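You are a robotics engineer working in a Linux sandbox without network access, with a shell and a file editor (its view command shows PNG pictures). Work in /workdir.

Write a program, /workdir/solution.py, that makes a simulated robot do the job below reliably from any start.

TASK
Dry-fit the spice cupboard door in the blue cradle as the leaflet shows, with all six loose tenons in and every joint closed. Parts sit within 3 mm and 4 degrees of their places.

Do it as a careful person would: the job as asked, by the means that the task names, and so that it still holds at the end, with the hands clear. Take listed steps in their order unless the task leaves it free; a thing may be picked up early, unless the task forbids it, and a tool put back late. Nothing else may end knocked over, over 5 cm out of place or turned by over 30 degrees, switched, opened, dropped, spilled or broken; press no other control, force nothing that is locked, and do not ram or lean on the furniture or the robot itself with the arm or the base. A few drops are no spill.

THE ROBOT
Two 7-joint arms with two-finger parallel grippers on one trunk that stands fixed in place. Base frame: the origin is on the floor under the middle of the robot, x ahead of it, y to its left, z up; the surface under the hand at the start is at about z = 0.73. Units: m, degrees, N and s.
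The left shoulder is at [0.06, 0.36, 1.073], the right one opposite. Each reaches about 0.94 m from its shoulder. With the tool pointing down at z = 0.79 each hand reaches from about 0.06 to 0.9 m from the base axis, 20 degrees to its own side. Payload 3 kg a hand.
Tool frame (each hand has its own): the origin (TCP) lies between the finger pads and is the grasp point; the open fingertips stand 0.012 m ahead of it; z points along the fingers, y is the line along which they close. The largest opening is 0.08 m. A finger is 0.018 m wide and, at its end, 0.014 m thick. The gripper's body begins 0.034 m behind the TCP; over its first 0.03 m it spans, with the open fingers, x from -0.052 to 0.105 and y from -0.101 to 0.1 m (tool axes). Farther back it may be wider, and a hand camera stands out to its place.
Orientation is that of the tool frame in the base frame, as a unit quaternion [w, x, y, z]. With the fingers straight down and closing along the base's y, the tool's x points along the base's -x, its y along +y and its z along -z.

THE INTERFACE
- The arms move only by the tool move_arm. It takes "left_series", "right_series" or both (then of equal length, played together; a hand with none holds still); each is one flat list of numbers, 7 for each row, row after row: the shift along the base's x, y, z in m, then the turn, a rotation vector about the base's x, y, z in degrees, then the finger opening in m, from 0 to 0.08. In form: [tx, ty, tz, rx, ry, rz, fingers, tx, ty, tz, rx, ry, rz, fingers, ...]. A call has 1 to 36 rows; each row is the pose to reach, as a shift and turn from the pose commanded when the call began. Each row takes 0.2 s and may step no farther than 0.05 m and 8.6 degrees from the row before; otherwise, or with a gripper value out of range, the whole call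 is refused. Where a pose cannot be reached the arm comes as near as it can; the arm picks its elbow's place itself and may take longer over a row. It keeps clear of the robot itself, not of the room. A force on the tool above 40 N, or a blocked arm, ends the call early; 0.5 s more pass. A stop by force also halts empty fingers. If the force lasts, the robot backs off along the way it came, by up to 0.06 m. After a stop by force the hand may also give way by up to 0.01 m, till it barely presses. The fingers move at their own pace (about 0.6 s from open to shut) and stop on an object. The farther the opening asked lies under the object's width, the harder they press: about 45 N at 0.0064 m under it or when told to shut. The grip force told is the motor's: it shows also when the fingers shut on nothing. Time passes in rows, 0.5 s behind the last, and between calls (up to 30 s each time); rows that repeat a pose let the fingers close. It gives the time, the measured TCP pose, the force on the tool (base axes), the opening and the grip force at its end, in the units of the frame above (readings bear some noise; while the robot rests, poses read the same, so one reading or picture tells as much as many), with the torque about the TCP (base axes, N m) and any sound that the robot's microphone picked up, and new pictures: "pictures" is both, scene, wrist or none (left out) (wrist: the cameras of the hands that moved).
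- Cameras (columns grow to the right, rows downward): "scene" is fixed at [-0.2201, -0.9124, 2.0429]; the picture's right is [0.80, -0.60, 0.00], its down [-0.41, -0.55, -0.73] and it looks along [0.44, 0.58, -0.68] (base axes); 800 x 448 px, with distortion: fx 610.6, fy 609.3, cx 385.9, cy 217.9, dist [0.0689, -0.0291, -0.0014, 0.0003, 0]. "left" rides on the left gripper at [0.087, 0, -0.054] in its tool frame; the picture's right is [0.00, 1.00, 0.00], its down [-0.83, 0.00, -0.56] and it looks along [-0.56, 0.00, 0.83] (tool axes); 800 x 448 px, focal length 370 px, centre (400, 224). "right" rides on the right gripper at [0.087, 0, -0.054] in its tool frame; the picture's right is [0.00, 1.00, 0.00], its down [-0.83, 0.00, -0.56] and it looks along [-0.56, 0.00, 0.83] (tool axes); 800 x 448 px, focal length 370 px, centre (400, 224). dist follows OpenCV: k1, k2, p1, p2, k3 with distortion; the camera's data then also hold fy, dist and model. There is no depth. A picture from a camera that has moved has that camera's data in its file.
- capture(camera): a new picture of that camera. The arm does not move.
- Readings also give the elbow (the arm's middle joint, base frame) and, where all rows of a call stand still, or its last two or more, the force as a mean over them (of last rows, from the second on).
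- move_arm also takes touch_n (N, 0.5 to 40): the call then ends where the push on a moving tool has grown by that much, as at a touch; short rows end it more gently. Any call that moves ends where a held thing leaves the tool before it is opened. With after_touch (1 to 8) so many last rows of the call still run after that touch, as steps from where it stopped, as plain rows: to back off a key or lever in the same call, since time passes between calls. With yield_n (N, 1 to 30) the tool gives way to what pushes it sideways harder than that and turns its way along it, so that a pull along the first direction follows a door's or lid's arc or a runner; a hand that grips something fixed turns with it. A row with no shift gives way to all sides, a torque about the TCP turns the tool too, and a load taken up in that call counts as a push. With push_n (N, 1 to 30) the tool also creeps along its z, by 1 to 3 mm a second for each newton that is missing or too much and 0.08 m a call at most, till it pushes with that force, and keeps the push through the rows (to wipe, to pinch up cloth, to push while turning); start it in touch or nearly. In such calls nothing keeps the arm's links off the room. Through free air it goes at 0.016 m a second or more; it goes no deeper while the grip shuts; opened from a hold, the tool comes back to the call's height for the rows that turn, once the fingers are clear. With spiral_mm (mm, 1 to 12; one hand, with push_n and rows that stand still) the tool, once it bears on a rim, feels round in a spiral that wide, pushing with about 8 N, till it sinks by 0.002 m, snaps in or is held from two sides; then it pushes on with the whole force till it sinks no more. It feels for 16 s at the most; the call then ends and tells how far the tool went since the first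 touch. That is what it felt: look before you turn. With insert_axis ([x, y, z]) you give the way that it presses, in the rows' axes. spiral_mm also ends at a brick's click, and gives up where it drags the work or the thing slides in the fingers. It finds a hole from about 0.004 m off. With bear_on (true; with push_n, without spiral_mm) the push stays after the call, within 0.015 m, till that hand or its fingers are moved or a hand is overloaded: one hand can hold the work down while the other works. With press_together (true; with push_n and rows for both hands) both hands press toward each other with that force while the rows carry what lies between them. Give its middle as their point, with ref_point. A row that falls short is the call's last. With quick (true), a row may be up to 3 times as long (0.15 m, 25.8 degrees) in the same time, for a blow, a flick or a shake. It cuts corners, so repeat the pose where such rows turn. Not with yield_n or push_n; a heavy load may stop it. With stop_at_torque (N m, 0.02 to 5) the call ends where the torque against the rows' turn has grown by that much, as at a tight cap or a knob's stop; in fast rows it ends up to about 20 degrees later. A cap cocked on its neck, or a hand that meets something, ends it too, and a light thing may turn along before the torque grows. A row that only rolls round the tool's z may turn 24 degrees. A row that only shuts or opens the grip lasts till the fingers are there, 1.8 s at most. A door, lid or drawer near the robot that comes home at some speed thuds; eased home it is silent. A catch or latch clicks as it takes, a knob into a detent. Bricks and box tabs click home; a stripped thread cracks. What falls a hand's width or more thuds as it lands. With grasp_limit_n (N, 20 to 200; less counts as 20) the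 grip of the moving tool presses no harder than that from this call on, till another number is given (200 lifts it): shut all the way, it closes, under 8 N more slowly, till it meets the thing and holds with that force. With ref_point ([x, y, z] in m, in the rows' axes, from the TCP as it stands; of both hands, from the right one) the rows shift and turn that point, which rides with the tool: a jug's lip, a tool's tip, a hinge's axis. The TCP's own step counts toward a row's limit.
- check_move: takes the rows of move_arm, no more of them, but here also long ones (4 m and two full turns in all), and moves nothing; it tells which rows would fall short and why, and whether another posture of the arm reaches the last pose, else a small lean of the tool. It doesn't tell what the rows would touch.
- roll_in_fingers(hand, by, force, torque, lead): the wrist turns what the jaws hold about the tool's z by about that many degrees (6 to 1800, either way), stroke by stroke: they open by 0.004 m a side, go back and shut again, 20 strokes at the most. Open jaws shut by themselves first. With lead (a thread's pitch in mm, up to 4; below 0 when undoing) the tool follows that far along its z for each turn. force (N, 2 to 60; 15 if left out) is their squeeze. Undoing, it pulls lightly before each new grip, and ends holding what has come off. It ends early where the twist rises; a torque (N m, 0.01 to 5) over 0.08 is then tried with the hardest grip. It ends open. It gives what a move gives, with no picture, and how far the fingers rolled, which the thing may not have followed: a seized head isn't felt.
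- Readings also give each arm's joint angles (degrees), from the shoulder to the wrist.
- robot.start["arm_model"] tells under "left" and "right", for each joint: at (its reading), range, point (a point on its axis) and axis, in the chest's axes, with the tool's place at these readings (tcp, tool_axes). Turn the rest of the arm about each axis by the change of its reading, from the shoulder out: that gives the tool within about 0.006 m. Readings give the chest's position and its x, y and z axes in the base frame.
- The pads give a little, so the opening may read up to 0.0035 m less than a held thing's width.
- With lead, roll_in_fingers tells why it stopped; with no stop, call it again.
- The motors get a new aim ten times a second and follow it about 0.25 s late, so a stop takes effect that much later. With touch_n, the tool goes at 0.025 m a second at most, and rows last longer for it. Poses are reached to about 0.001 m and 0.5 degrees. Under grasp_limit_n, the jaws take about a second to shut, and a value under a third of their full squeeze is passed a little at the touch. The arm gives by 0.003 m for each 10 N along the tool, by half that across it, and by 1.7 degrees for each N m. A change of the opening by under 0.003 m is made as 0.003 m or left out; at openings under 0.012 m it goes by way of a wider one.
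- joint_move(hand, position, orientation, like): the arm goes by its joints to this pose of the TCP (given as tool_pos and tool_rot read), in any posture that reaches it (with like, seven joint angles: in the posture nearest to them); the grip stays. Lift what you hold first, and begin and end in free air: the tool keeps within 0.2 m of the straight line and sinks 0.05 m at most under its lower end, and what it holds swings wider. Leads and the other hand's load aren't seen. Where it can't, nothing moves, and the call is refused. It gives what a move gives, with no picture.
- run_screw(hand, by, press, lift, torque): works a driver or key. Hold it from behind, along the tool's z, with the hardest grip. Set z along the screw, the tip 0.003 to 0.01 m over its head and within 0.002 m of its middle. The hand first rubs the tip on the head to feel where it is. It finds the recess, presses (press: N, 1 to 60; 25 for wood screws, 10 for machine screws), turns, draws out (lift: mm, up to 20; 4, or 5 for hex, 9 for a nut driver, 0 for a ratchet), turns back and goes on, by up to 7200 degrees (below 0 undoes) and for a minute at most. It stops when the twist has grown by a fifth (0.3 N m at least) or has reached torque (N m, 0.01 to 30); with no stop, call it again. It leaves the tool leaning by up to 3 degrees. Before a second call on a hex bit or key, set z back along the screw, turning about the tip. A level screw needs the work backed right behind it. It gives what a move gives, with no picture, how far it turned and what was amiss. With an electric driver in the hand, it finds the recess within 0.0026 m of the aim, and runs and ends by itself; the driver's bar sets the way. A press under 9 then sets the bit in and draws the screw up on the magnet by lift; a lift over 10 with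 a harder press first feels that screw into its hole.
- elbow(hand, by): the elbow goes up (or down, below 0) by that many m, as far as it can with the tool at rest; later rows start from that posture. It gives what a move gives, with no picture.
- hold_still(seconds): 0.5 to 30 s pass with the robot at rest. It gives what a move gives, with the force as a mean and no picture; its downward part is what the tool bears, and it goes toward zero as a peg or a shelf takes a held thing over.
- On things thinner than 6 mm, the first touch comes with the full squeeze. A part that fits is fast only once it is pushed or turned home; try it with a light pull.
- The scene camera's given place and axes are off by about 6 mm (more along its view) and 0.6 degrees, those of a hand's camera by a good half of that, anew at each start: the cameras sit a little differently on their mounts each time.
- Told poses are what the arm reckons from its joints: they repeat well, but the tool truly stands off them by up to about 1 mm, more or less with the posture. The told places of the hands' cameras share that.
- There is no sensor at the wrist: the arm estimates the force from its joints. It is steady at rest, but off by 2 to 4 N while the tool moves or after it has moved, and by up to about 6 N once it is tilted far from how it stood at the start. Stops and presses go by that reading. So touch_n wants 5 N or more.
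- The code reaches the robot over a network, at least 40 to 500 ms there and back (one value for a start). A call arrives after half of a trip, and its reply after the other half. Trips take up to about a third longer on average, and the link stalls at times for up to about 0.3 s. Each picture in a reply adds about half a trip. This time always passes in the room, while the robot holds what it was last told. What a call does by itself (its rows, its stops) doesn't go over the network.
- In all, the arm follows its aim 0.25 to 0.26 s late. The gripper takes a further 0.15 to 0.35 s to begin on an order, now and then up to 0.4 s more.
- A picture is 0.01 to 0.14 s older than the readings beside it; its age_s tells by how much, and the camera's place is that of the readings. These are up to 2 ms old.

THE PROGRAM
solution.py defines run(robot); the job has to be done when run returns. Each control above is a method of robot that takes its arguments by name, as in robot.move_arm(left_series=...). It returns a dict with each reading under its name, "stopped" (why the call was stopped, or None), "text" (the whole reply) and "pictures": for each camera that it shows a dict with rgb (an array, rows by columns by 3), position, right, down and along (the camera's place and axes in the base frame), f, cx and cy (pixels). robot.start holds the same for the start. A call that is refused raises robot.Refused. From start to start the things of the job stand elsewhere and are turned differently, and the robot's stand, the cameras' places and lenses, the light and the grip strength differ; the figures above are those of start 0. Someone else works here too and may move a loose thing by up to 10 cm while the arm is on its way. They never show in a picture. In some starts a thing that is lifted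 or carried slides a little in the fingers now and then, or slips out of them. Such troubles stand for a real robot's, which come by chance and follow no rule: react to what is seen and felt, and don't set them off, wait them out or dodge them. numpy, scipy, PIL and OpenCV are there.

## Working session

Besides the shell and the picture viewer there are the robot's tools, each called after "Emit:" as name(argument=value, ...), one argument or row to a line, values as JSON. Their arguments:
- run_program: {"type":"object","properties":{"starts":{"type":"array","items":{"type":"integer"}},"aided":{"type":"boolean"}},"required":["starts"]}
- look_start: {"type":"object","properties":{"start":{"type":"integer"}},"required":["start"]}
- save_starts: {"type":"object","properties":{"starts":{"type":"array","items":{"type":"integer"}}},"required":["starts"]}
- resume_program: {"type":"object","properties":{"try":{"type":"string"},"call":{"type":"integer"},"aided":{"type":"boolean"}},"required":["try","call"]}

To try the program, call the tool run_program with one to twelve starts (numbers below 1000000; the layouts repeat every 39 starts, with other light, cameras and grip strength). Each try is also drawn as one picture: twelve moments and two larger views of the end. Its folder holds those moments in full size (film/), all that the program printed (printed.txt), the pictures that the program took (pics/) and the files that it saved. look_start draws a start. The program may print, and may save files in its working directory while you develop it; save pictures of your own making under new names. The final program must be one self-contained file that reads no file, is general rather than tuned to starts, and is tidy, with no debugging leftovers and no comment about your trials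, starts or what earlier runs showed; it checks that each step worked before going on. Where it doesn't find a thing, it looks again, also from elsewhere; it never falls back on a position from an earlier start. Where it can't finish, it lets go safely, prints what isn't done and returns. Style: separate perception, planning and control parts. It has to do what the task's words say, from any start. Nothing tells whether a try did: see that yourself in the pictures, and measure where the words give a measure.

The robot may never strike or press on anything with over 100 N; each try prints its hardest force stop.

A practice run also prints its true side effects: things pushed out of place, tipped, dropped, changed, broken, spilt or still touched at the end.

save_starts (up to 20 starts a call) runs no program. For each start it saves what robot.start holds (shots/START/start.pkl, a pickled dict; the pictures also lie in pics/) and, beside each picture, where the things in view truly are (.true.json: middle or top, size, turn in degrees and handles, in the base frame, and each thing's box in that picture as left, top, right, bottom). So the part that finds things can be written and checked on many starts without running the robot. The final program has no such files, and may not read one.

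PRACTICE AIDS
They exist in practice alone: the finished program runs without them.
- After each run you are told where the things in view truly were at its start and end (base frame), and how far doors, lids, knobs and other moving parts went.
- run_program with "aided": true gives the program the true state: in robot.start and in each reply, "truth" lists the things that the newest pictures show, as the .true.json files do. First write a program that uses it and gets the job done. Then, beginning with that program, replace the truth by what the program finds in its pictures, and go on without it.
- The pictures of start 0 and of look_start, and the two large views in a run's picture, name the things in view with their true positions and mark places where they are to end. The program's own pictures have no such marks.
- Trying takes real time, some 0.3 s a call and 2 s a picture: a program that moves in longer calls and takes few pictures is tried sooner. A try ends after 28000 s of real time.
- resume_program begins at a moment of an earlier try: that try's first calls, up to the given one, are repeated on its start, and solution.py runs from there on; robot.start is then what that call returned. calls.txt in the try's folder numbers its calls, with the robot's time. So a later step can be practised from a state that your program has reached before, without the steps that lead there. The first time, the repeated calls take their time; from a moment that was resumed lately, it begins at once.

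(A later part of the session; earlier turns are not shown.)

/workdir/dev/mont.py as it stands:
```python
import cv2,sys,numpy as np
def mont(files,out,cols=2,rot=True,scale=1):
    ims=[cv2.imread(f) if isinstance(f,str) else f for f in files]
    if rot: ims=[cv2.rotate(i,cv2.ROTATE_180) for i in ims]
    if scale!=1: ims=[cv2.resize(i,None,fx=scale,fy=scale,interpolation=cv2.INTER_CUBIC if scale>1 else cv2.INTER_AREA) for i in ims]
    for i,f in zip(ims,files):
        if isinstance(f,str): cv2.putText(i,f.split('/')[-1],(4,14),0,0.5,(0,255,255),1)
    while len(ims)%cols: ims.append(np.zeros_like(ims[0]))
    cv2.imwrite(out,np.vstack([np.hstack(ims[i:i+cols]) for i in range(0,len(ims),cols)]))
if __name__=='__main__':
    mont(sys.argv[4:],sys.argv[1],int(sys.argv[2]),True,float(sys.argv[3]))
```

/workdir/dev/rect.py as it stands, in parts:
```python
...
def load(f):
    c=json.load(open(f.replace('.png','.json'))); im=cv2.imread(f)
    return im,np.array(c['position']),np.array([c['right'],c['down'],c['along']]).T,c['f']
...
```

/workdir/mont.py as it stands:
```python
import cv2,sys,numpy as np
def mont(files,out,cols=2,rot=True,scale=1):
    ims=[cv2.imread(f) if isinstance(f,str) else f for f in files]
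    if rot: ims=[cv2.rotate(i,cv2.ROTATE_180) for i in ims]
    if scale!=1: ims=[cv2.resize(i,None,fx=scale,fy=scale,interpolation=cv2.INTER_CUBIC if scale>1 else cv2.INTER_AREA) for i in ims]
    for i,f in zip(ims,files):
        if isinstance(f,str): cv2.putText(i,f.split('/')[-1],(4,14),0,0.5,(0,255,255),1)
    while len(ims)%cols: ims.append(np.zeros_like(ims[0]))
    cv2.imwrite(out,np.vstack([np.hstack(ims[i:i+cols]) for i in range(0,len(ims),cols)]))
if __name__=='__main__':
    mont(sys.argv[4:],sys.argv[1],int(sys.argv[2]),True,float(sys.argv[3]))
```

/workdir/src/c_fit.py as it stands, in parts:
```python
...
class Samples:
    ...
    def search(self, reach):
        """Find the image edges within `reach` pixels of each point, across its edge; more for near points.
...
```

```bash
cd /workdir; cat src/f_arm.py src/g_job.py
```

```text
# =============================================================================
# Control
# =============================================================================

class Mishap(Exception):
    """Something went otherwise than planned; the step is looked at and tried anew."""


class Impasse(Exception):
    """The job can't be finished."""


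STIFFNESS = 1800
"""Newtons per metre that the aim lies under a tool which bears on something."""
SPLAY = 0.22
"""How far such a tool is driven away from the shoulder, for each length that it gives way upward."""


def eased(strides):
    """Fractions of a way that is so many full strides long, with short steps at both ends."""
    count = int(np.ceil(strides)) + (2 if strides > 0.4 else 0)
    ramp = np.minimum(np.arange(count), np.arange(count)[::-1]) if count else np.zeros(1)
    steps = np.minimum((ramp + 1) / 3, 1)
    return np.cumsum(steps) / steps.sum()


class Arm:
    """Moves one arm to poses in the kit frame.

    `aim` is the pose last commanded, in the base frame; `frame` maps kit poses to such poses.
    """

    def __init__(self, robot, hand):
        self.robot, self.hand = robot, hand
        self.reading = robot.start
        self.reach = Reach(robot.start, hand)
        self.calibration = Calibration(self.told.inv @ camera_pose(robot.start["pictures"][hand]))
        self.aim, self.frame = self.told, self.calibration.kit
        self.opening = FULLY_OPEN
        self.parked, self.view = False, None

    @property
    def told(self):
        w, *xyz = self.reading[self.hand + "_tool_rot"]
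        return Pose(self.reading[self.hand + "_tool_pos"], Rotation.from_quat([*xyz, w]).as_matrix())

    @property
    def tool(self):
        return self.frame.inv @ self.told

    @property
    def gap(self):
        return self.reading[self.hand + "_finger_gap"]

    @property
    def force(self):
        return np.array(self.reading[self.hand + "_contact_force"])

    def play(self, poses, **options):
        """Command a row for each of these base-frame poses."""
        self.parked = False
        for first in range(0, len(poses), 24):
            rows = poses[first:first + 24]
            series = [float(value) for pose in rows
                      for value in (*(pose.t - self.aim.t), *rotvec_of(pose.R @ self.aim.R.T) / DEG, self.opening)]
            self.reading = self.robot.move_arm(**{self.hand + "_series": series}, **options)
            self.aim = self.told if self.reading["stopped"] else rows[-1]
            if self.reading["stopped"]:
                raise Mishap(f"the {self.hand} arm was stopped: {self.reading['stopped']}")

    def rows(self, goals, stride):
        """Rows that lead by way of these poses, easing in and out of each."""
        corners, rows = [self.aim] + [self.frame @ goal for goal in goals], []
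        for start, end in zip(corners, corners[1:]):
            turned = np.abs(self.reach.angles(end) - self.reach.angles(start)).sum()
            strides = max(np.linalg.norm(end.t - start.t) / stride, turned / 7)
            if strides > 0.05 or end is corners[-1]:
                rows += self.reach.line(start, end, eased(strides))
        return rows

    def move(self, *goals, stride=0.02):
        """Go through free air by way of these poses, and make sure that the last is reached."""
        for _ in range(2):
            self.play(self.rows(goals, stride))
            error = self.aim.step_to(self.told)
            if np.all(np.abs(error) < spread(2, 1.5)):
                self.aim = self.aim.nudged(0.3 * error)
                return
            self.aim, goals = self.told, goals[-1:]
            if np.linalg.norm(self.force) > 9:
                raise Mishap(f"the {self.hand} hand has met something")
        raise Mishap(f"the {self.hand} hand doesn't get to its place")

    def push(self, pose, *levels, contact=-np.inf):
        """Aim at these heights above a pose, one after the other, whether or not the tool can follow.

        `contact` is the height at which it is expected to bear on something. Returns the height at which it ends.
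        """
        goal, rows = self.frame @ pose, []
        inward = unit((self.reach.shoulder - goal.t) * (1, 1, 0))
        at = (self.frame.inv @ self.aim).t[2] - pose.t[2]
        for level in levels:
            count = int(np.ceil(abs(level - at) / (0.005 if level < at else 0.012))) or 1
            rows += [goal.shifted(Z * height + inward * SPLAY * max(contact - height, 0))
                     for height in np.linspace(at, level, count + 1)[1:]]
            at = level
        self.play(rows)
        return self.tool.t[2] - pose.t[2]

    def bear_down(self, pose, force, enough=-0.004):
        """Lower the tool to a pose and on, till it presses with a force or is low enough; then ease off.

        Returns its height above the pose.
        """
        idle, level, height = self.force[2], -0.003, 0.001
        for _ in range(8):
            height = self.push(pose, level, contact=height)
            missing = force - max(self.force[2] - idle, (height - level) * STIFFNESS * 0.7)
            if missing < 3 or height < enough:
                break
            level -= min(missing / (1.25 * STIFFNESS), 0.009)
        self.push(pose, height - 0.5 * MM, contact=height)
        return height

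    def grip(self, opening):
        self.opening = opening
        self.play([self.aim])

    def look(self):
        self.play([self.aim], pictures="wrist")
        earlier = self.view
        self.view = View(self.reading["pictures"][self.hand], self.hand, self.told, self.gap, self.calibration)
        if earlier:
            self.view.follow(earlier)
        return self.view

    def park(self):
        if not self.parked:
            self.frame = self.calibration.kit
            self.move(self.tool.shifted(Z * max(0.3 - self.tool.t[2], 0)),
                      self.frame.inv @ parking_pose(self.hand), stride=0.048)
            self.parked = True


SURVEY = [((-0.24, 0.08, 0.38), 0, 0), ((-0.05, 0.20, 0.32), 0, -10), ((-0.08, 0.10, 0.30), 75, 0),
          ((-0.18, 0.22, 0.32), -10, 25), ((-0.06, 0.36, 0.32), -90, 0), ((-0.10, 0.12, 0.30), -150, 0)]
"""Tool places, yaws and pitches from which the left hand looks over the kit; the right one mirrors them."""
CRADLE_PLAY = spread((1.2, 0.9, 0.2), (3, 0.1, 0.4))
HOME = 1.5 * MM
"""How far a part may stand above its place and still count as home."""
LOOKOUTS = [(0.38, 0.08, 1.17), (0.55, 0.0, 1.17), (0.45, 0.3, 1.17)]


class Job:
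    """Builds the door, checking each move by sight and feel."""

    def __init__(self, robot):
        self.arms = {hand: Arm(robot, hand) for hand in HANDS}
        self.scene = Scene()
        self.planner = Planner(self.scene, {hand: arm.reach for hand, arm in self.arms.items()},
                               {hand: arm.calibration for hand, arm in self.arms.items()})
        self.steps = leaflet_steps()
        self.seats = [seat for step in self.steps for seat in step]

    @property
    def loose(self):
        return [part for part in self.scene.parts if all(seat.part is not part for seat in self.seats)]

    def other(self, arm):
        return next(other for other in self.arms.values() if other is not arm)

    def take_arm(self, hand):
        """One arm works at a time; the other waits aside."""
        self.other(self.arms[hand]).park()
        return self.arms[hand]

    def travel(self, arm, goal, load=None):
        arm.frame = arm.calibration.kit
        way = self.planner.way(arm.hand, arm.tool, goal, max(arm.opening, arm.gap), load)
        arm.move(*way, stride=0.035 if load else 0.048)

    # ---- looking ----

    def locate_kit(self):
        arm, views = self.take_arm("left"), []
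        for place in LOOKOUTS:
            arm.move(arm.tool.shifted(Z * max(0.33 - arm.tool.t[2], 0)), arm.frame.inv @ tool_pose(place), stride=0.048)
            views.append(arm.look())
            kit = find_kit(views)
            if kit is not None:
                return kit
        raise Impasse("the kit with the blue cradle isn't in sight")

    def tour(self, hand):
        """Pictures of one hand's side of the board from all around."""
        arm, side, views = self.take_arm(hand), HANDS[hand], []
        for (x, y, z), yaw, pitch in SURVEY:
            pose = tool_pose((x, side * y, z), side * yaw, pitch)
            if self.planner.strain(hand, [pose])[0] < np.inf:
                self.travel(arm, pose)
                views.append(arm.look())
        return views

    def survey(self):
        """Find the kit, calibrate both hand cameras on it and find the parts that stand loose."""
        kit, views = self.locate_kit(), []
        for hand, arm in self.arms.items():
            arm.calibration.start_from(kit)
            own = self.tour(hand)
            if not self.scene.calibrate(own).confirms:
                raise Impasse(f"the {hand} camera's pictures don't match the kit")
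            kit = arm.calibration.kit
            views += own
        self.scene.leaflet = find_leaflet(views) or self.scene.leaflet
        for part in [part for part in self.scene.parts if "stile" in part.kind]:
            if self.scene.weigh(part, views).share < 0.75:
                self.scene.lose(part)
        self.scene.search(views)

    def search(self):
        """Look over the board, with one hand and then the other, for the parts that are missing."""
        views = []
        for hand in sorted(HANDS, key=lambda hand: self.arms[hand].parked):
            if self.scene.missing:
                views += self.tour(hand)
                for view in views:
                    self.scene.locate(view)
                self.scene.search(views)

    def observe(self, arm):
        """Look, and bring the scene and the arm's own frame up to date."""
        view = arm.look()
        evidence = self.scene.observe(view)
        arm.frame = view.frame
        bottom = self.seats[0]
        if bottom.part:
            bottom.part.pose = bottom.pose.nudged(np.clip(bottom.pose.step_to(bottom.part.pose), -CRADLE_PLAY, CRADLE_PLAY))
        return view, evidence

    # ---- taking ----

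    def sight(self, arm, part):
        """Make sure that a part about to be taken stands where it is thought to."""
        part.unsettle()
        view, evidence = self.observe(arm)
        if evidence[part].denies or (part.kind not in RACKED and not evidence[part].confirms):
            self.scene.lose(part)
            self.scene.search([view], part.pose.t)
            raise Mishap(f"the {part.kind} isn't where it was")

    def pick(self, arm, transfer):
        part, grasp = transfer.part, transfer.grasp

        def above(height):
            return (part.pose @ grasp.approach).shifted(Z * height)

        arm.opening = transfer.opening
        self.travel(arm, above(0.045))
        self.sight(arm, part)
        arm.move(above(0.035), above(0))
        if part.kind not in RACKED:
            self.sight(arm, part)
            arm.move(above(0))
        arm.grip(0)
        if not -0.004 < arm.gap - grasp.width < 0.0015:
            arm.grip(transfer.opening)
            self.scene.lose(part)
            raise Mishap(f"the fingers didn't close on the {part.kind}")
        out = part.pose.R[:, 2]
        part.put(grasp.held(arm.tool.inv @ part.pose), grasp.play, arm)
        arm.move(arm.tool.shifted(out * 0.035), stride=0.012)

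    # ---- placing ----

    def insert(self, arm, transfer):
        """Bring the held part to its seat and into its guides; returns the tool's pose with the part home."""
        part, seat = transfer.part, transfer.seat

        def home(lift=0.0):
            return (seat.aim() @ transfer.flip @ part.pose.inv).shifted(Z * lift)

        self.travel(arm, home(seat.depth + HOVER), part)
        self.check_hold(arm, part, seat)
        for offset in search_pattern(16):
            arm.move(home(seat.depth + 0.015), home(seat.depth + 0.005), stride=0.012)
            self.check_hold(arm, part, seat)
            pose, clear, under = home().shifted(offset), seat.depth + 0.004, seat.depth - seat.probe
            if not seat.depth or arm.push(pose, clear, clear, under) < under + 0.003:
                return pose
            arm.push(pose, seat.depth + 0.015)
            for guide in seat.guiding_parts():
                guide.unsettle(0.5)
        raise Mishap(f"the {part.kind} doesn't go into its place")

    def check_hold(self, arm, part, seat):
        """See how a part lies in the hand over its seat; the other hand looks too at those that hide it."""
        self.observe(arm)
        if part.kind in ("panel", "top stile") and seat.depth:
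            watcher = self.other(arm)
            if watcher.parked:
                self.travel(watcher, self.planner.watching(watcher.hand, seat.pose.t * (1, 1, 0) + Z * 0.22, arm.tool))
            self.observe(watcher)

    def place(self, arm, transfer):
        part, seat = transfer.part, transfer.seat
        home = self.insert(arm, transfer)
        if seat.depth > 0.05:
            arm.play(arm.rows([home.shifted(Z * 0.014)], 0.015))
        if part.kind == "tenon":
            arm.push(home, arm.push(home, 0.002) - MM)
        else:
            arm.bear_down(home, min(seat.force, 15), enough=MM)
        arm.grip(transfer.grasp.release)
        part.put(seat.aim(), SEATED[part.kind] if seat.depth else STANDING)
        if seat in self.seats:
            seat.part = part
            self.drive_home(arm, seat, home)
        arm.opening = max(0.04, transfer.grasp.release)
        arm.move(home.shifted(Z * 0.055))
        for guide in seat.guiding_parts():
            guide.unsettle(0.5)
        self.observe(arm)

    def drive_home(self, arm, seat, tool):
        """Press a part that is in its guides home, harder and at other spots if it stays proud."""
        top = seat.part.pose.shifted(Z * SIZES[seat.kind][2] / 2)
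        middle = top.inv(tool.t)[0]
        for along, force in ((0, seat.force), (1, seat.force * 1.15), (-1, seat.force * 1.15)):
            spot = top((middle + along * 0.006, 0, 0))
            if self.press(arm, seat, spot, tool.R, force) < HOME:
                return

    def press(self, arm, seat, spot, attitude, force):
        """Press on a spot with the shut fingers; returns how far it stays above its proper height."""
        touch = touching(spot, attitude)
        arm.move(touch.shifted(Z * 0.016))
        if arm.opening:
            arm.grip(0)
        proud = arm.bear_down(touch, force)
        arm.move(touch.shifted(Z * 0.016))
        if proud < -0.003:
            raise Mishap(f"the {seat.name} isn't in its place")
        return proud

    def close_joints(self):
        """Press the top stile down over each rail; returns how far the worst joint stays open."""
        top, gaps = self.seats[-1], []
        for joint in (JOINTS[0], JOINTS[2], JOINTS[1]):
            spot = top.part.pose.t * (1, 0, 0) + (0, joint * MM, top.pose.t[2] + SIZES[top.kind][2] / 2)
            hand, attitude = self.planner.pressing(spot)
            arm = self.take_arm(hand)
            arm.opening = 0.04
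            self.travel(arm, touching(spot, attitude).shifted(Z * 0.04))
            self.observe(arm)
            gaps.append(self.press(arm, top, spot, attitude, 30))
        return max(gaps)

    # ---- the job ----

    def recover(self, arm, transfer):
        """Get the hand clear after a mishap and find out where things are."""
        part = transfer.part
        if part.holder and arm.gap > transfer.grasp.width - 0.004:
            raise Impasse(f"the {part.kind} can't be put in")
        if part.holder:
            self.scene.lose(part)
        arm.opening = FULLY_OPEN if part.holder else arm.opening
        arm.move(arm.tool.shifted(Z * 0.05))
        arm.opening = FULLY_OPEN
        self.take_arm(arm.hand)
        self.search()

    def fill(self, step):
        """Do one step of the leaflet."""
        for _ in range(len(step) + 8):
            seats = [seat for seat in step if seat.part is None]
            if not seats:
                return
            transfer = self.planner.next_transfer(seats, self.loose)
            if transfer is None:
                raise Impasse(f"there is no way to get the {seats[0].name} into place")
            arm = self.take_arm(transfer.hand)
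            try:
                self.pick(arm, transfer)
                self.place(arm, transfer)
            except Mishap as mishap:
                print(mishap)
                self.recover(arm, transfer)
        raise Impasse(f"the {step[0].kind} step keeps going wrong")

    def inspect(self):
        for _ in range(3):
            if self.close_joints() < HOME:
                break
        arm = self.take_arm("left")
        for y in (0.1, -0.05):
            arm.opening = FULLY_OPEN
            self.travel(arm, tool_pose((-0.09, y, 0.27), 0, -20))
            self.observe(arm)

    def build(self):
        self.survey()
        for step in self.steps:
            self.fill(step)
        self.inspect()

    def finish(self):
        for arm in self.arms.values():
            arm.park()


def run(robot):
    job = Job(robot)
    try:
        job.build()
        print("The door is dry-fitted in the cradle.")
    except (Impasse, Mishap) as reason:
        print(f"Stopped: {reason}.")
        print("Not done:", ", ".join(seat.name for seat in job.seats if seat.part is None))
    job.finish()
```

```bash
cd /workdir; cat dev/tail.py dev/load.py dev/findtest.py dev/exp_hand.py dev/brief.sh dev/show.py; cat /tmp/a.py; ls; ls runs 2>/dev/null | head -80
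```

```text
# ---- development logging ----
import pickle, time, traceback
np.set_printoptions(precision=1, suppress=True, linewidth=200)
_LOG = {"calls": [], "looks": []}
_T0 = time.time()
_NAMES = {"bottom stile": "grooved stile", "top stile": "grooved stile", "end rail": "end rail", "twin rail": "twin groove rail",
          "tenon": "loose tenon", "panel": "painted door panel"}
def _out(*a):
    with open("log.txt", "a") as f: print("%3d" % len(_LOG["calls"]), *a, file=f)
def _strip(r):
    r = dict(r); r["pictures"] = {k: {a: b for a, b in v.items() if a != "rgb"} for k, v in r.get("pictures", {}).items()}
    return r
_SEEN = []
def _track(r):
    for t in r.get("truth", []) if r.get("pictures") else []:
        if "centre" not in t or "tilt" not in t: continue
        c = np.array(t["centre"]); same = [s for s in _SEEN if s["name"] == t["name"]]
        if not any(np.linalg.norm(c - s["centre"]) < 0.004 and abs(s["tilt"] - t["tilt"]) < 4 for s in same):
            near = min(np.linalg.norm(c - r[h + "_tool_pos"]) for h in HANDS)
            if same and len(_LOG["calls"]) and near > 0.085 and _LOG.get("origin") is not None and np.linalg.norm((c - _LOG["origin"]) * (1, 0, 0)) > 0.004:
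                _out("   truth new:", t["name"], (c - _LOG["origin"]) * 1000, t["yaw"], t["tilt"])
            _SEEN.append(t)
class _Robot:
    def __init__(self, robot):
        self._r, self.start, self.Refused, self.last = robot, robot.start, robot.Refused, robot.start
        _LOG["start"] = _strip(robot.start); _track(robot.start)
    def __getattr__(self, name):
        def call(**kw):
            r = self.last = getattr(self._r, name)(**kw)
            _LOG["calls"].append((name, kw, _strip(r)))
            _track(r)
            extra = r["text"].split("chest axes")[-1].split("\n", 1)[1:] 
            extra = [l for l in (extra[0].split("\n") if extra else []) if l and "truth" not in l and not l.startswith(("pictures", "picture"))]
            if r.get("stopped") or extra or r.get("sound"): _out("   !!", r.get("stopped"), r.get("sound"), str(extra)[:400])
            return r
        return call
def _truth(robot, kind, pose, kit):
    T = [t for t in robot.last.get("truth", []) if t["name"] == _NAMES.get(kind)]
    if not T or _LOG.get("origin") is None: return ""
    p = pose.t + _LOG["origin"]
    t = min(T, key=lambda t: np.linalg.norm(np.array(t["centre"]) - p))
    d = (p - t["centre"]) * 1000
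    return "" if np.linalg.norm(d) > 120 else " err%s yaw%+.0f tilt%d" % (d, (pose.yaw - t["yaw"] + 90) % 180 - 90, t["tilt"] % 180)
def _p(pose): return (pose.t.copy(), pose.R.copy())
def _wrap(cls, name):
    def deco(f):
        old = getattr(cls, name); setattr(cls, name, lambda *a, **k: f(old, *a, **k))
    return deco
@_wrap(Arm, "look")
def _(old, arm):
    v = old(arm); v.call = len(_LOG["calls"])
    for t in arm.robot.last.get("truth", []):
        if t["name"] == "door cradle": _LOG["origin"] = np.array([*t["centre"][:2], 0.739])
    return v
@_wrap(Job, "observe")
def _(old, job, arm, *a, **k):
    parts = list(job.scene.parts); before = {p: p.pose for p in parts}
    focus = [p for p in parts if p.holder or (not p.holder and np.any(p.doubt > 0.45 * p.play) and np.linalg.norm((p.pose.t - arm.tool.t)[:2]) < 0.05)]
    state = lambda: [(p.kind, _p(p.pose), p.play.copy(), p.holder and (p.holder.hand, _p(p.holder.tool), _p(p.as_put)), p in focus, p.doubt.copy()) for p in parts]
    rec = {"before": state(), "hand": arm.hand, "mount": _p(arm.calibration.mount), "kit": _p(arm.calibration.kit)}
    view, ev = old(job, arm, *a, **k)
    rec.update(call=view.call, after=state(), arm_error=_p(view.arm_error), evidence=[(ev[p].points, ev[p].agreeing) if p in ev else None for p in parts]); _LOG["looks"].append(rec)
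    s = "look %s tcp%s arm%s kit %d/%.2f" % (arm.hand[0], view.tool.t * 1000, view.arm_error.t * 1000, ev[job.scene.kit].points, ev[job.scene.kit].share)
    for p in dict.fromkeys(focus):
        if p not in ev or not ev[p].points: continue
        pose = p.place
        moved = (p.as_put if p.holder else before[p]).step_to(p.pose) / spread(1, 1)
        s += "\n        %s%s%s %d/%.2f at%s moved%s%s" % ("SLID " if p.holder and abs(moved[2]) > 1.5 else "", "HELD " if p.holder else "", p.kind, ev[p].points, ev[p].share, pose.t * 1000, moved, _truth(arm.robot, p.kind, pose, arm.calibration.kit))
    low = ["%s(%d,%d) %d/%.2f" % (p.kind, *(p.pose.t[:2] * 1000), e.points, e.share) for p, e in ev.items() if p not in focus and e.points >= 20 and e.share < 0.5]
    _out(s + ("\n        low: " + ", ".join(low) if low else ""))
    return view, ev
@_wrap(Scene, "calibrate")
def _(old, scene, views):
    e = old(scene, views); c = views[0].calibration
    _out("calibrated", views[0].hand, len(views), "views %d/%.2f" % (e.points, e.share), "mount", c.told_mount.step_to(c.mount) / spread(1, 1), "kit", c.kit.t * 1000, rotvec_of(c.kit.R) / DEG,
         "arm mean", np.mean([v.arm_error.t for v in views], axis=0) * 1000, "sd", np.std([v.arm_error.t for v in views], axis=0) * 1000)
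    return e
@_wrap(Scene, "search")
def _(old, scene, views, *a, **k):
    n = len(scene.parts); t = time.time(); old(scene, views, *a, **k)
    _out("search", "%.0fs" % (time.time() - t), [(p.kind, np.round(p.pose.t * 1000).tolist(), round(p.pose.yaw), round(p.pose.lean)) for p in scene.parts[n:]], "missing", scene.missing, "leaflet", scene.leaflet.t * 1000, round(scene.leaflet.yaw, 1))
@_wrap(Job, "pick")
def _(old, job, arm, t):
    e = Rotation.from_matrix(t.grasp.pose.R @ DOWN).as_euler("ZYX", degrees=True)
    _out("=== %s at %s -> %s %s by %s grasp %s %s open %.0f cost %.1f  clock %s real %.0f" % (t.part.kind, t.part.pose.t[:2] * 1000, t.seat.name, t.seat.pose.t[:2] * 1000, t.hand, e, t.grasp.pose.t * 1000, t.opening * 1000, t.cost, arm.robot.last["clock"], time.time() - _T0))
    return old(job, arm, t)
@_wrap(Arm, "push")
def _(old, arm, pose, *levels, **k):
    r = old(arm, pose, *levels, **k); _out("   push %.1f -> %.1f off %s F%s" % (levels[-1] * 1000, r * 1000, (arm.tool.t - pose.t)[:2] * 1000, arm.reading[arm.hand + "_contact_force"]), "at", pose.t[:2] * 1000); return r
@_wrap(Job, "press")
def _(old, job, arm, seat, *a):
    r = old(job, arm, seat, *a); _out("PRESSED", seat.name, "proud %.1f" % (r * 1000)); return r
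@_wrap(Arm, "grip")
def _(old, arm, opening):
    r = old(arm, opening); _out("   grip %.0f gap %.1f force %s" % (opening * 1000, arm.gap * 1000, arm.reading[arm.hand + "_finger_force"])); return r
@_wrap(Mishap, "__init__")
def _(old, self, *a):
    _out("MISHAP", *a); old(self, *a)
@_wrap(Job, "recover")
def _(old, job, arm, t):
    _out("NOTE recover", t.part.kind, "held" if t.part.holder else "", "tool", arm.tool.t * 1000, "gap %.1f" % (arm.gap * 1000), "clock", arm.robot.last["clock"])
    return old(job, arm, t)
@_wrap(Job, "fill")
def _(old, job, step):
    step = [s for s in step if all(g.part for g in s.guides)]
    try:
        if step: old(job, step)
    except Impasse as e:
        _out("NOTE impasse", e)
        if any(p.holder for p in job.scene.parts): raise
@_wrap(Job, "inspect")
def _(old, job):
    if job.seats[-1].part: old(job)
_run = run
def run(robot):
    try:
        _run(_Robot(robot))
    except Exception:
        traceback.print_exc(); _out(traceback.format_exc())
    finally:
        _out("end real %.0f" % (time.time() - _T0)); pickle.dump(_LOG, open("log.pkl", "wb"))
import types,sys,pickle,json,time,glob
sys.path.insert(0,'/workdir/dev')
for _f in sorted(glob.glob('/workdir/src/*.py')): exec(compile(open(_f).read(),_f,'exec'))
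np.set_printoptions(precision=2,suppress=True,linewidth=170)
KIND={'grooved stile':'stile','end rail':'end rail','twin groove rail':'twin rail','loose tenon':'tenon','painted door panel':'panel'}
def start_of(s): return pickle.load(open(f'/workdir/shots/{s}/start.pkl','rb'))
def truth_of(s):
    seen={}
    for c in ('scene','left','right'):
        for t in json.load(open(f'/workdir/shots/{s}/pics/000_{c}.true.json'))['things']: seen[(t['name'],tuple(t.get('centre',t.get('top',[]))))]=t
    T=list(seen.values()); top=[t for t in T if t['name']=='grooved stile' and t['tilt']>170][0]
    return np.array([top['centre'][0]+0.12,top['centre'][1],0.739]),T
def told_of(r,h):
    q=r[h+'_tool_rot']; return Pose(r[h+'_tool_pos'],Rotation.from_quat([*q[1:],q[0]]).as_matrix())
def draw(view,bodies,scale=1):
    s=Samples(view,bodies); s.search(3); m,t=s.match(0.8)
    im=cv2.resize(np.clip(view.image[...,::-1],0,255).astype('u1'),None,fx=scale,fy=scale,interpolation=cv2.INTER_CUBIC)
    for p,mm,tt in zip(s.pixels,m,t):
        cv2.circle(im,tuple(int(round(((v+0.5)*scale-0.5)*16)) for v in p),12 if scale==1 else 18,(0,255,0) if tt>0.5 and abs(mm)<1 else (0,0,255),-1,cv2.LINE_AA,4)
    return im
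from mont import mont
class Run:
    def __init__(s,name):
        s.dir=glob.glob(f'/workdir/runs/{name}*')[0]; s.log=pickle.load(open(s.dir+'/log.pkl','rb')); s.looks={l['call']:l for l in s.log['looks']}
        st=s.log['start']; s.cal={h:Calibration(told_of(st,h).inv@camera_pose(st['pictures'][h])) for h in HANDS}
        s.origin=s.log.get('origin')
        F=sorted([f for f in glob.glob(s.dir+'/pics/*.png') if '/000_' not in f],key=lambda f:int(f.split('/')[-1].split('_')[0])); s.files=dict(zip(s.picture_calls(),F))
        for l in s.log['looks']: s.cal[l['hand']].mount=Pose(*l['mount']); s.cal[l['hand']].kit=Pose(*l['kit'])
    def reply(s,n): return s.log['calls'][n-1][2]
    def picture_calls(s): return [i+1 for i,c in enumerate(s.log['calls']) if c[2]['pictures']]
    def view(s,n):
        r=s.reply(n); (h,p),=r['pictures'].items(); p=dict(p,rgb=cv2.imread(s.files[n])[...,::-1])
        v=View(p,h,told_of(r,h),r[h+'_finger_gap'],s.cal[h]); v.call=n; return v
    def state(s,n,when='before'):
        l=s.looks[n]; v=s.view(n); sc=Scene(); sc.parts=[]; focus=[]
        s.cal[v.hand].mount=Pose(*l['mount']); s.cal[v.hand].kit=Pose(*l['kit'])
        for k,p,play,holder,f,*more in l[when]:
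            b=Body(k,Pose(*p),play); sc.parts.append(b)
            if holder: b.holder=types.SimpleNamespace(hand=holder,tool=v.tool) if isinstance(holder,str) else types.SimpleNamespace(hand=holder[0],tool=Pose(*holder[1]))
            if holder and not isinstance(holder,str): b.as_put=Pose(*holder[2])
            if more: b.doubt=more[0]
            if f: focus.append(b)
        if when=='after': v.arm_error=Pose(*l['arm_error'])
        return v,sc,focus
def crop(v,sc,body,scale=3,size=(260,220)):
    im=draw(v,[sc.kit]+sc.parts,scale)
    c=v.pixels(v.to_camera(body).t[None])[0]; x0=int(np.clip(c[0]-size[0]/2,0,800-size[0])); y0=int(np.clip(c[1]-size[1]/2,0,448-size[1]))
    return im[y0*scale:(y0+size[1])*scale,x0*scale:(x0+size[0])*scale].copy()
exec(open('/workdir/dev/load.py').read())
def survey_views(R):
    first=min(R.looks); calls=[n for n in R.picture_calls() if n<first]
    views=[R.view(n) for n in calls]
    # skip the lookouts
    return [v for v in views if not np.linalg.norm(v.told.t-LOOKOUTS[0])<0.01 and not np.linalg.norm(v.told.t-LOOKOUTS[1])<0.01]
def truths(R,calls,names):
    seen={}
    for n in calls:
        for t in R.reply(n).get('truth',[]):
            if any(k in t['name'] for k in names): seen[tuple(t['centre'])]=t
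    return list(seen.values())
if __name__=='__main__':
  for name in sys.argv[1:]:
    R=Run(name); sc=Scene(); views=survey_views(R)
    for v in views: fit_view(v,[sc.kit],(),sc.parts)
    t0=time.time(); maps=[EdgeMap(v,[sc.kit]+sc.parts) for v in views]; t1=time.time()
    region=np.array([(-0.38,-0.56,-0.008),(0.2,0.56,0.15)])
    P,D=edges_in_space(maps,region); t2=time.time()
    poses=likely_poses('twin rail',maps,region); t3=time.time()
    print(name,len(views),[len(m.pixels) for m in maps][:4],len(P),'%.1f %.1f %.1f'%(t1-t0,t2-t1,t3-t2))
    print([(np.round((np.array(t['centre'])-R.origin)*1000),t['yaw']) for t in truths(R,[v.call for v in views],['rail'])])
    for s,p in poses[:5]: print('  %.2f'%s,p.t*1000,round(p.yaw),round(p.lean))
    m=maps[1]; im=np.clip(m.view.image[...,::-1],0,255).astype('u1'); im[m.pixels[:,1],m.pixels[:,0]]=(0,0,255)
    im2=np.clip(m.view.image[...,::-1],0,255).astype('u1')
    for q in m.view.pixels(m.camera.inv(P)): cv2.circle(im2,(int(q[0]+.5),int(q[1]+.5)),1,(0,255,0),-1)
    cv2.imwrite('/workdir/v/a.png',np.hstack([im,im2]))

np.set_printoptions(precision=1, suppress=True, linewidth=200)
def frame_of(z, y, t):
    z, y = unit(np.array(z, float)), unit(np.array(y, float)); return Pose(np.array(t) * MM, np.array([np.cross(y, z), y, z]).T)
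def run(robot):
    arms = {h: Arm(robot, h) for h in HANDS}
    for a in arms.values(): a.frame = Pose(); a.calibration.kit = Pose((0, 0, 0.739))
    for a in arms.values(): a.park(); a.frame = Pose()
    def tilt(a): return (0, -np.cos(a * DEG), np.sin(a * DEG))
    configs = [("tenon flat", frame_of(tilt(20), (1, 0, 0), (0, 6, -13)), 0.022, frame_of((0, 0, -1), (0, 1, 0), (0, 0, 15.7)), 0.022),
               ("tenon edge", frame_of((-np.cos(20 * DEG), 0, np.sin(20 * DEG)), (0, -1, 0), (2, 0, -13)), 0.008, frame_of((0, 0, -1), (0, -1, 0), (0, 0, 15.7)), 0.022),
               ("stile", frame_of((0, -1, 0), (0, 0, -1), (-55, 3, 0)), 0.045, frame_of((0, 0, -1), (0, -1, 0), (25, 0, 8.5)), 0.04)]
    for name, gA, oA, gB, oB in configs:
        print("##", name, "camera dirs", gA.R[:, 0], gB.R[:, 0], "clearance", Boxes((gA, hand_boxes(oA, oA)[:6])).clearance(Boxes((gB, hand_boxes(oB, oB)[:6]))) * 1000)
        down, across = unit(gA.R[:, 2] + gB.R[:, 2]), unit(gB.R[:, 2] - gA.R[:, 2])
        local = np.array([np.cross(across, -down), across, -down])
        best = []
        for A, B, base in (("left", "right", 0), ("right", "left", 180)):
            for psi in (0, -25, 25):
                for x in (0.42, 0.5):
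                    P = Pose((x, 0, 1.08), turn(Z, base + psi) @ local)
                    c = sum(arms[h].reach.strain((P @ g).t[None], (P @ g).R[None])[0] for h, g in ((A, gA), (B, gB)))
                    best.append((c + abs(psi) / 50, A, B, psi, x, P))
        best.sort(key=lambda b: b[0]); print([(round(b[0], 1), b[1], b[3], b[4]) for b in best[:5]])
        _, A, B, _, _, P = best[0]; A, B = arms[A], arms[B]
        A.opening, B.opening = oA, oB
        try:
            A.move(P @ gA, stride=0.045); B.move(P @ gB @ Pose((0, 0, -0.12)), stride=0.045)
            print(A.reach.angles(A.told), B.reach.angles(B.told))
            rows = B.rows([P @ gB], 0.02)
            series = [float(v) for p in rows for v in (*(p.t - B.aim.t), *rotvec_of(p.R @ B.aim.R.T) / DEG, B.opening)]
            r = robot.check_move(**{B.hand + "_series": series}); print({k: v for k, v in r.items() if k != "pictures"})
            for d in (0.06, 0.04, 0.02, 0.01, 0):
                B.play(B.rows([P @ gB @ Pose((0, 0, -d))], 0.015))
                print(d, B.aim.step_to(B.told) / spread(1, 1), B.force, B.reading["text"].split("chest axes")[-1].split("\n", 1)[1:])
            B.play([B.aim], pictures="both")
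            print(A.hand, B.reading[A.hand + "_joint angles"], B.reading[B.hand + "_joint angles"], B.reading[A.hand + "_contact_force"])
        except Mishap as m: print("MISHAP", m, B.reading["text"][-400:])
        B.aim = B.told; B.play(B.rows([B.told @ Pose((0, 0, -0.12))], 0.03))
        for a in (B, A):
            a.frame = Pose(); a.move(parking_pose(a.hand), stride=0.045)
for d in /workdir/runs/$1*; do echo "## $d"; grep -E "${2:-MISHAP|truth new|search|end real|Traceback|NOTE}" $d/log.txt | sed -E 's/ +/ /g' | cut -c1-${3:-170}; done
import sys,glob,re
d=glob.glob('/workdir/runs/%s*'%sys.argv[1])[0]; a,b=int(sys.argv[2]),int(sys.argv[3]); n=0
for l in open(d+'/log.txt'):
    m=re.match(r'\s{0,2}(\d+) ',l)
    if m: n=int(m.group(1))
    if a<=n<=b: print(re.sub(r' +',' ',l.rstrip())[:170])
__name__='x'
exec(open('/workdir/dev/findtest.py').read())
SHAPES['leaflet']=LEAFLET
import io
for name,last,a,b,kind,around in (('014_start116',99,103,126,'tenon',(-94,-244)),('014_start118',90,94,119,'tenon',(-115,-107)),('014_start110',90,93,116,'tenon',(-180,-340)),('013_start104',190,192,215,'twin rail',(-80,250))):
    R=Run(name); 
    sc0=R.state(min(R.looks),'before')[1]; old=survey_views(R)
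    for v in old: fit_view(v,[sc0.kit],(),sc0.parts)
    busy=Body('leaflet',sc0.leaflet@LEAFLET_LEAN)
    old=[EdgeMap(v,[sc0.kit]+sc0.parts,busy) for v in old]
    f=R.state(max(c for c in R.looks if c<=last),'after'); sc=f[1]
    gone=min([p for p in f[2] if p.kind==kind],key=lambda p:np.linalg.norm(p.pose.t[:2]-f[0].tool.t[:2])); sc.parts.remove(gone)
    views=[R.view(n) for n in R.picture_calls() if a<=n<=b]
    for v in views: fit_view(v,[sc.kit],(),sc.parts)
    t0=time.time(); maps=[EdgeMap(v,[sc.kit]+sc.parts,busy) for v in views]; t1=time.time()
    print('##',name,len(views),[(np.round((np.array(t['centre'])-R.origin)*1000).tolist(),t['yaw'],t['tilt']) for t in truths(R,[v.call for v in views],[kind.split()[-1]]) if min([np.linalg.norm(np.array(t['centre'])-R.origin-p.pose.t) for p in sc.parts])>0.006])
    for region in (np.array([(-0.38,-0.56,-0.008),(0.2,0.56,0.24)]),):
        t2=time.time(); poses=likely_poses(kind,maps,old,region); t3=time.time()
        for s,p in poses[:3]:
            b_=Body(kind,p,spread(1.5,2)); fit_part(b_,views,[sc.kit]+sc.parts,4); e=fit_part(b_,views,[sc.kit]+sc.parts)
            print('  %.2f'%s,p.t*1000,round(p.yaw),round(p.lean),'->',b_.pose.t*1000,round(b_.pose.yaw),round(b_.pose.lean),e.points,'%.2f'%e.share)
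        print('  %.1f %.1f'%(t1-t0,t3-t2))
    if name=='014_start116':
        ims=[]
        for m in maps:
            c=m.view.pixels(m.camera.inv(np.array([[-0.136,-0.317,0.03]])))[0].astype(int)
            if 45<c[0]<755 and 45<c[1]<400:
                im=cv2.resize(np.clip(m.view.image[c[1]-45:c[1]+45,c[0]-45:c[0]+45,::-1],0,255).astype('u1'),None,fx=3,fy=3,interpolation=cv2.INTER_CUBIC)
                for q in m.pixels-c+45: cv2.circle(im,(int(q[0]*3+1),int(q[1]*3+1)),1,(0,0,255),-1)
                ims.append(im)
        cv2.imwrite('/workdir/v/a.png',np.hstack(ims))
all.txt
build.sh
dev
mont.py
pics
runs
shots
solution.py
src
start0
v
003_start13
004_start0
005_start0
006_start19
007_start19
008_start19
009_start19
010_start58
011_start39
011_start45
011_start97
012_start39
012_start97
013_start100
013_start101
013_start102
013_start103
013_start104
013_start105
013_start106
013_start107
014_start108
014_start109
014_start110
014_start111
014_start112
014_start113
014_start114
014_start115
014_start116
014_start118
015_start0
```

```bash
cd /workdir; cat > /tmp/s.py <<'E'
exec(open('/workdir/dev/load.py').read())
import re
for d in sorted(glob.glob('/workdir/runs/01[1-4]*')):
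    try: L=pickle.load(open(d+'/log.pkl','rb'))
    except Exception as e: continue
    o=L.get('origin')
    if o is None: continue
    C=L['calls']; heads=[(int(l.split()[0]),l) for l in open(d+'/log.txt') if '===' in l]
    for i,(n,kw,r) in enumerate(C):
        if r.get('stopped') and 'force' not in r['stopped'][:30]:
            h='left' if 'left_series' in kw else 'right'
            head=[x for x in heads if x[0]<=i][-1]
            j=max(k for k in range(i) if C[k][2][h+'_finger_force']<5)+1
            print(d[-8:],i+1,head[1].split('===')[1][:32],'| grip at',((np.array(C[j][2][h+'_tool_pos'])-o)*1000).round(),'lost at',((np.array(r[h+'_tool_pos'])-o)*1000).round(),'dt %.1f'%(r['clock']-C[j][2]['clock']),'calls',i-j,r['stopped'][:50])
E
python3 /tmp/s.py; grep -h SLID runs/01[1-4]*/log.txt | awk '{print $3,$4}' | sort | uniq -c | sort -rn | awk '{k[$2]+=$1} END{for(i in k)print i,k[i]}'; for d in runs/01[1-4]*; do echo -n "$(basename $d):$(grep -c SLID $d/log.txt) "; done
```

```text
_start39 35  bottom stile at [-190.   -0.] - | grip at [-190.    0.   34.] lost at [-190.    0.  121.] dt 2.7 calls 2 stopped in row 3 (left hand): the held thing left 
_start97 107  tenon at [-125.1 -292.1] -> low | grip at [-126. -293.   40.] lost at [ -22. -169.  146.] dt 4.6 calls 2 stopped in row 11 (left hand): the held thing left
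start103 89  tenon at [-180. -245.] -> lower | grip at [-40. 360. 169.] lost at [-180. -254.   79.] dt 38.8 calls 23 stopped in row 7 (left hand): the force on the too
start104 123  end rail at [-108.   338.4] ->  | grip at [-107.  337.  111.] lost at [-107.  337.  147.] dt 1.7 calls 1 stopped in row 5 (left hand): the held thing left 
start104 191  twin rail at [-205.1  285.4] -> | grip at [-204.  285.  112.] lost at [-100.  140.  227.] dt 4.7 calls 2 stopped in row 12 (left hand): the held thing left
start106 90  tenon at [-180.1 -292.8] -> low | grip at [ -0.  -0. 104.] lost at [ 1.  0. 88.] dt 2.8 calls 2 stopped in row 2 (left hand): the force on the too
start107 317  panel at [  46.8 -290. ] -> rig | grip at [  44. -290.  132.] lost at [ -1. -60. 242.] dt 15.6 calls 7 stopped in row 9 (right hand): the force on the to
start110 67  tenon at [-180. -245.] -> lower | grip at [  1. 142. 104.] lost at [  1. 142.  88.] dt 2.6 calls 2 stopped in row 2 (left hand): the force on the too
start110 85  tenon at [-180.2 -292.3] -> low | grip at [  0.   2. 104.] lost at [ 0.  1. 88.] dt 2.8 calls 2 stopped in row 2 (left hand): the force on the too
start110 92  tenon at [-180.2 -339.4] -> low | grip at [-179. -340.   78.] lost at [-179. -340.   78.] dt 0.0 calls 0 stopped in row 1 (left hand): the held thing left 
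start112 376  top stile at [-120.3   -0.3] -> | grip at [-120.  -40.   36.] lost at [-120.  -39.   71.] dt 1.6 calls 1 stopped in row 5 (right hand): the held thing left
start112 397  top stile at [-120.    -1.2] -> | grip at [-120.  -41.   36.] lost at [-120.  -41.  227.] dt 3.3 calls 2 stopped in row 6 (right hand): the held thing left
start116 102  tenon at [-180.2 -339.5] -> low | grip at [-179. -339.   41.] lost at [ -93. -244.  150.] dt 4.4 calls 2 stopped in row 10 (left hand): the held thing left
start116 302  tenon at [-125.1 -292.2] -> upp | grip at [-124. -292.   52.] lost at [-124. -292.   52.] dt 0.0 calls 0 stopped in row 7 (left hand): the force on the too
start116 332  tenon at [-125.1 -292.3] -> upp | grip at [-125. -292.   52.] lost at [-125. -292.   52.] dt 0.0 calls 0 stopped in row 7 (left hand): the force on the too
start118 58  twin rail at [ 78.1 132.3] -> a | grip at [ 78. 133. 115.] lost at [ 78. 133. 149.] dt 1.6 calls 1 stopped in row 5 (left hand): the held thing left 
start118 93  tenon at [-180. -245.] -> lower | grip at [-180. -245.   41.] lost at [-116. -107.  195.] dt 4.4 calls 2 stopped in row 12 (left hand): the held thing left
start118 179  tenon at [-180.2 -339.4] -> low | grip at [-180. -339.   42.] lost at [ -43. -188.  150.] dt 4.7 calls 2 stopped in row 13 (right hand): the held thing lef
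tenon 4
panel 24
top 11
011_start39:0 011_start45:0 011_start97:0 012_start39:0 012_start97:0 013_start100:0 013_start101:0 013_start102:0 013_start103:0 013_start104:0 013_start105:2 013_start106:0 013_start107:1 014_start108:12 014_start109:6 014_start110:0 014_start111:4 014_start112:4 014_start113:5 014_start114:0 014_start115:0 014_start116:3 014_start118:2 
```

View /workdir/start0/pics/000_scene.png

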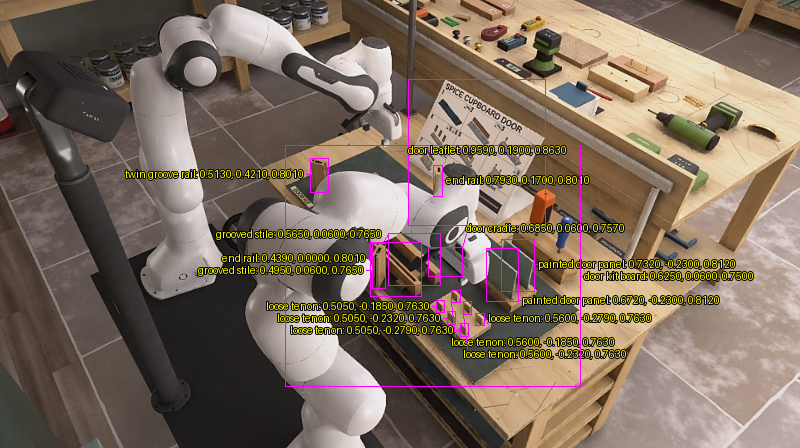

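```bash
cd /workdir; python3 dev/show.py 014_start110 58 90 | grep -v low: | cut -c1-130; cat > /tmp/s.py <<'E'
import glob,re,collections
import numpy as np
S=collections.defaultdict(list); P=collections.defaultdict(list)
for d in sorted(glob.glob('/workdir/runs/01[34]*')):
    kind=None; last=None; first=True
    for l in open(d+'/log.txt'):
        if '===' in l: kind=re.sub(r'left |right |middle ','',l.split('->')[1].split('[')[0].strip()); last=None; first=True; seq=[]
        m=re.search(r'push (-?[\d.]+) -> (-?[\d.]+)',l)
        if m: last=float(m.group(2))
        if 'grip' in l and last is not None and first: S[kind].append(last); first=False
        m=re.search(r'PRESSED.*proud (-?[\d.]+)',l)
        if m: P[kind].append(float(m.group(1)))
for k in S: print(k,len(S[k]),np.percentile(S[k],[0,10,50,90,97,100]).round(1),'pressed',len(P[k]),np.percentile(P[k] or [0],[0,10,50,90,97,100]).round(1))
E
python3 /tmp/s.py
```

```text
 59 look l tcp[ 0.2 142.4 98.1] arm[0.1 0.4 0.1] kit 646/0.82
 HELD tenon 41/0.93 at[ 0.3 142.3 82.1] moved[ 0. 0. 0.1 -0. -0.1 0. ] err[ 0.3 -0.7 0.1] yaw+0 tilt0
 60 push 14.5 -> 14.5 off [0.4 0.2] F[-1.3, 0.1, 2.7] at [ 0.4 142.2]
 61 push 2.0 -> 5.5 off [ 0.7 -0.1] F[-4.3, 0.4, 10.6] at [ 0.4 142.2]
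 62 push 4.5 -> 5.5 off [ 0.4 -0.4] F[-1.3, 1.4, 4.3] at [ 0.4 142.2]
 63 grip 20 gap 20.5 force 0.1
 65 grip 0 gap 0.0 force 17.2
 66 push -3.0 -> 2.1 off [ 1. -0.6] F[-0.2, -0.9, 12.9] at [ 0.4 142.4]
 67 !! stopped in row 2 (left hand): the force on the tool passed its limit at 40 N (the readings are from after the stop); the co
 67 MISHAP the left arm was stopped: stopped in row 2 (left hand): the force on the tool passed its limit at 40 N (the readings ar
 67 NOTE recover tenon tool [ 0.9 141.7 88.2] gap 5.8 clock 151.5
 68 !! None None ['stops so far: 1, the hardest at 40 N']
 68 === tenon at [-180.2 -292.3] -> lower middle tenon [0. 0.] by left grasp [180. 0. 0.] [ 0. 0. 15.7] open 30 cost 0.0 clock 153
 69 !! None None ['stops so far: 1, the hardest at 40 N']
 70 !! None None ['stops so far: 1, the hardest at 40 N']
 70 look l tcp[-180.3 -292.1 85.1] arm[ 0. 0.3 -0.7] kit 783/0.81
 tenon 24/0.92 at[-180.2 -292.4 24. ] moved[-0.1 -0.1 0. -0. -0. -0. ] err[-0.2 -0.4 0. ] yaw-0 tilt0
 tenon 26/1.00 at[-180.2 -339.4 24. ] moved[-0.2 -0. 0. 0. -0. -0. ] err[-0.2 -0.4 0. ] yaw-0 tilt0
 71 !! None None ['stops so far: 1, the hardest at 40 N']
 72 !! None None ['stops so far: 1, the hardest at 40 N']
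 72 grip 0 gap 7.6 force 25.1
 73 !! None None ['stops so far: 1, the hardest at 40 N']
 74 !! None None ['stops so far: 1, the hardest at 40 N']
 75 !! None None ['stops so far: 1, the hardest at 40 N']
 75 look l tcp[ 0.6 1.8 117.9] arm[ 0.7 0.4 -0.4] kit 502/0.82
 HELD tenon 78/0.83 at[ 0.6 1.6 102.6] moved[-0.2 0.1 0.2 0. 0. 0. ] err[ 0.6 -0.4 0.6] yaw+0 tilt0
 bottom stile 350/0.89 at[ 0.2 1.2 34.7] moved[ 0.1 -0.3 0. 0.2 0. 0.1] err[0.2 0.2 0.7] yaw-0 tilt0
 76 !! None None ['stops so far: 1, the hardest at 40 N']
 77 !! None None ['stops so far: 1, the hardest at 40 N']
 77 look l tcp[ 0.6 1.6 97.1] arm[ 0.7 0.6 -0.2] kit 440/0.75
 HELD tenon 56/0.82 at[ 0.6 1.7 81.5] moved[ 0.2 0.1 -0.1 -0. 1.7 0. ] err[0.6 0.7 0.5] yaw+0 tilt0
 bottom stile 333/0.95 at[ 0.2 1.1 34.7] moved[-0.1 -0. 0. 0. 0. -0. ] err[0.2 0.1 0.7] yaw-0 tilt0
 78 !! None None ['stops so far: 1, the hardest at 40 N']
 78 push 14.5 -> 14.7 off [-0.1 -0.2] F[-0.5, 1.8, 3.4] at [0.5 0.4]
 79 !! None None ['stops so far: 1, the hardest at 40 N']
 79 push 2.0 -> 5.3 off [ 0.3 -0.7] F[-1.8, 2.7, 10.0] at [0.5 0.4]
 80 !! None None ['stops so far: 1, the hardest at 40 N']
 80 push 4.3 -> 5.3 off [ 0. -0.5] F[-0.3, 1.7, 4.5] at [0.5 0.4]
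 81 !! None None ['stops so far: 1, the hardest at 40 N']
 81 grip 20 gap 20.5 force 0.0
 82 !! None None ['stops so far: 1, the hardest at 40 N']
 83 !! None None ['stops so far: 1, the hardest at 40 N']
 83 grip 0 gap 0.0 force 17.6
 84 !! None None ['stops so far: 1, the hardest at 40 N']
 84 push -3.0 -> 2.4 off [ 0.6 -0.6] F[-0.8, 1.8, 13.9] at [0.4 2.6]
 85 !! stopped in row 2 (left hand): the force on the tool passed its limit at 40 N (the readings are from after the stop); the co
 85 MISHAP the left arm was stopped: stopped in row 2 (left hand): the force on the tool passed its limit at 40 N (the readings ar
 85 NOTE recover tenon tool [ 0.4 2.2 87.3] gap 6.8 clock 183.5
 86 !! None None ['stops so far: 2, the hardest at 40 N']
 86 === tenon at [-180.2 -339.4] -> lower right tenon [ 0. -141.] by left grasp [180. 0. 0.] [ 0. 0. 15.7] open 30 cost 0.0 clock 
 87 !! None None ['stops so far: 2, the hardest at 40 N']
 88 !! None None ['stops so far: 2, the hardest at 40 N']
 88 look l tcp[-179.5 -338.8 86.2] arm[ 0.3 0.5 -0.9] kit 533/0.87
 tenon 24/0.96 at[-180.2 -339.6 24.1] moved[-0.2 0. 0. 0. -0. 0.1] err[-0.2 -0.6 0.1] yaw-0 tilt0
 89 !! None None ['stops so far: 2, the hardest at 40 N']
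 90 !! None None ['stops so far: 2, the hardest at 40 N']
 90 grip 0 gap 7.6 force 25.2
bottom stile 17 [ 0.6  0.7  1.   1.4  6.4 10.9] pressed 17 [-0.5 -0.3 -0.1  0.   0.1  0.1]
lower tenon 48 [5.  5.4 5.9 6.6 6.8 7.6] pressed 45 [-1.4 -0.9 -0.7 -0.4 -0.3 -0.2]
rail 47 [-0.1  0.7  1.1  1.7  1.9  2.1] pressed 51 [-0.8 -0.1  0.5  1.   1.2  1.4]
the other opening 4 [-0.7 -0.5  0.9  2.   2.1  2.1] pressed 0 [0. 0. 0. 0. 0. 0.]
panel 24 [-0.3 -0.2  0.3  3.2 12.5 13.7] pressed 29 [ 0.4  0.4  1.  12.4 15.2 15.3]
upper tenon 31 [ 6.7  8.  10.9 11.9 12.9 17.2] pressed 32 [-0.6 -0.4  0.1  0.5  0.8  2.4]
a free spot 7 [0.1 0.2 0.7 0.8 0.8 0.8] pressed 0 [0. 0. 0. 0. 0. 0.]
top stile 6 [0.2 0.3 0.6 1.6 1.7 1.7] pressed 24 [-0.9 -0.8 -0.4  8.3 12.1 12.2]
```

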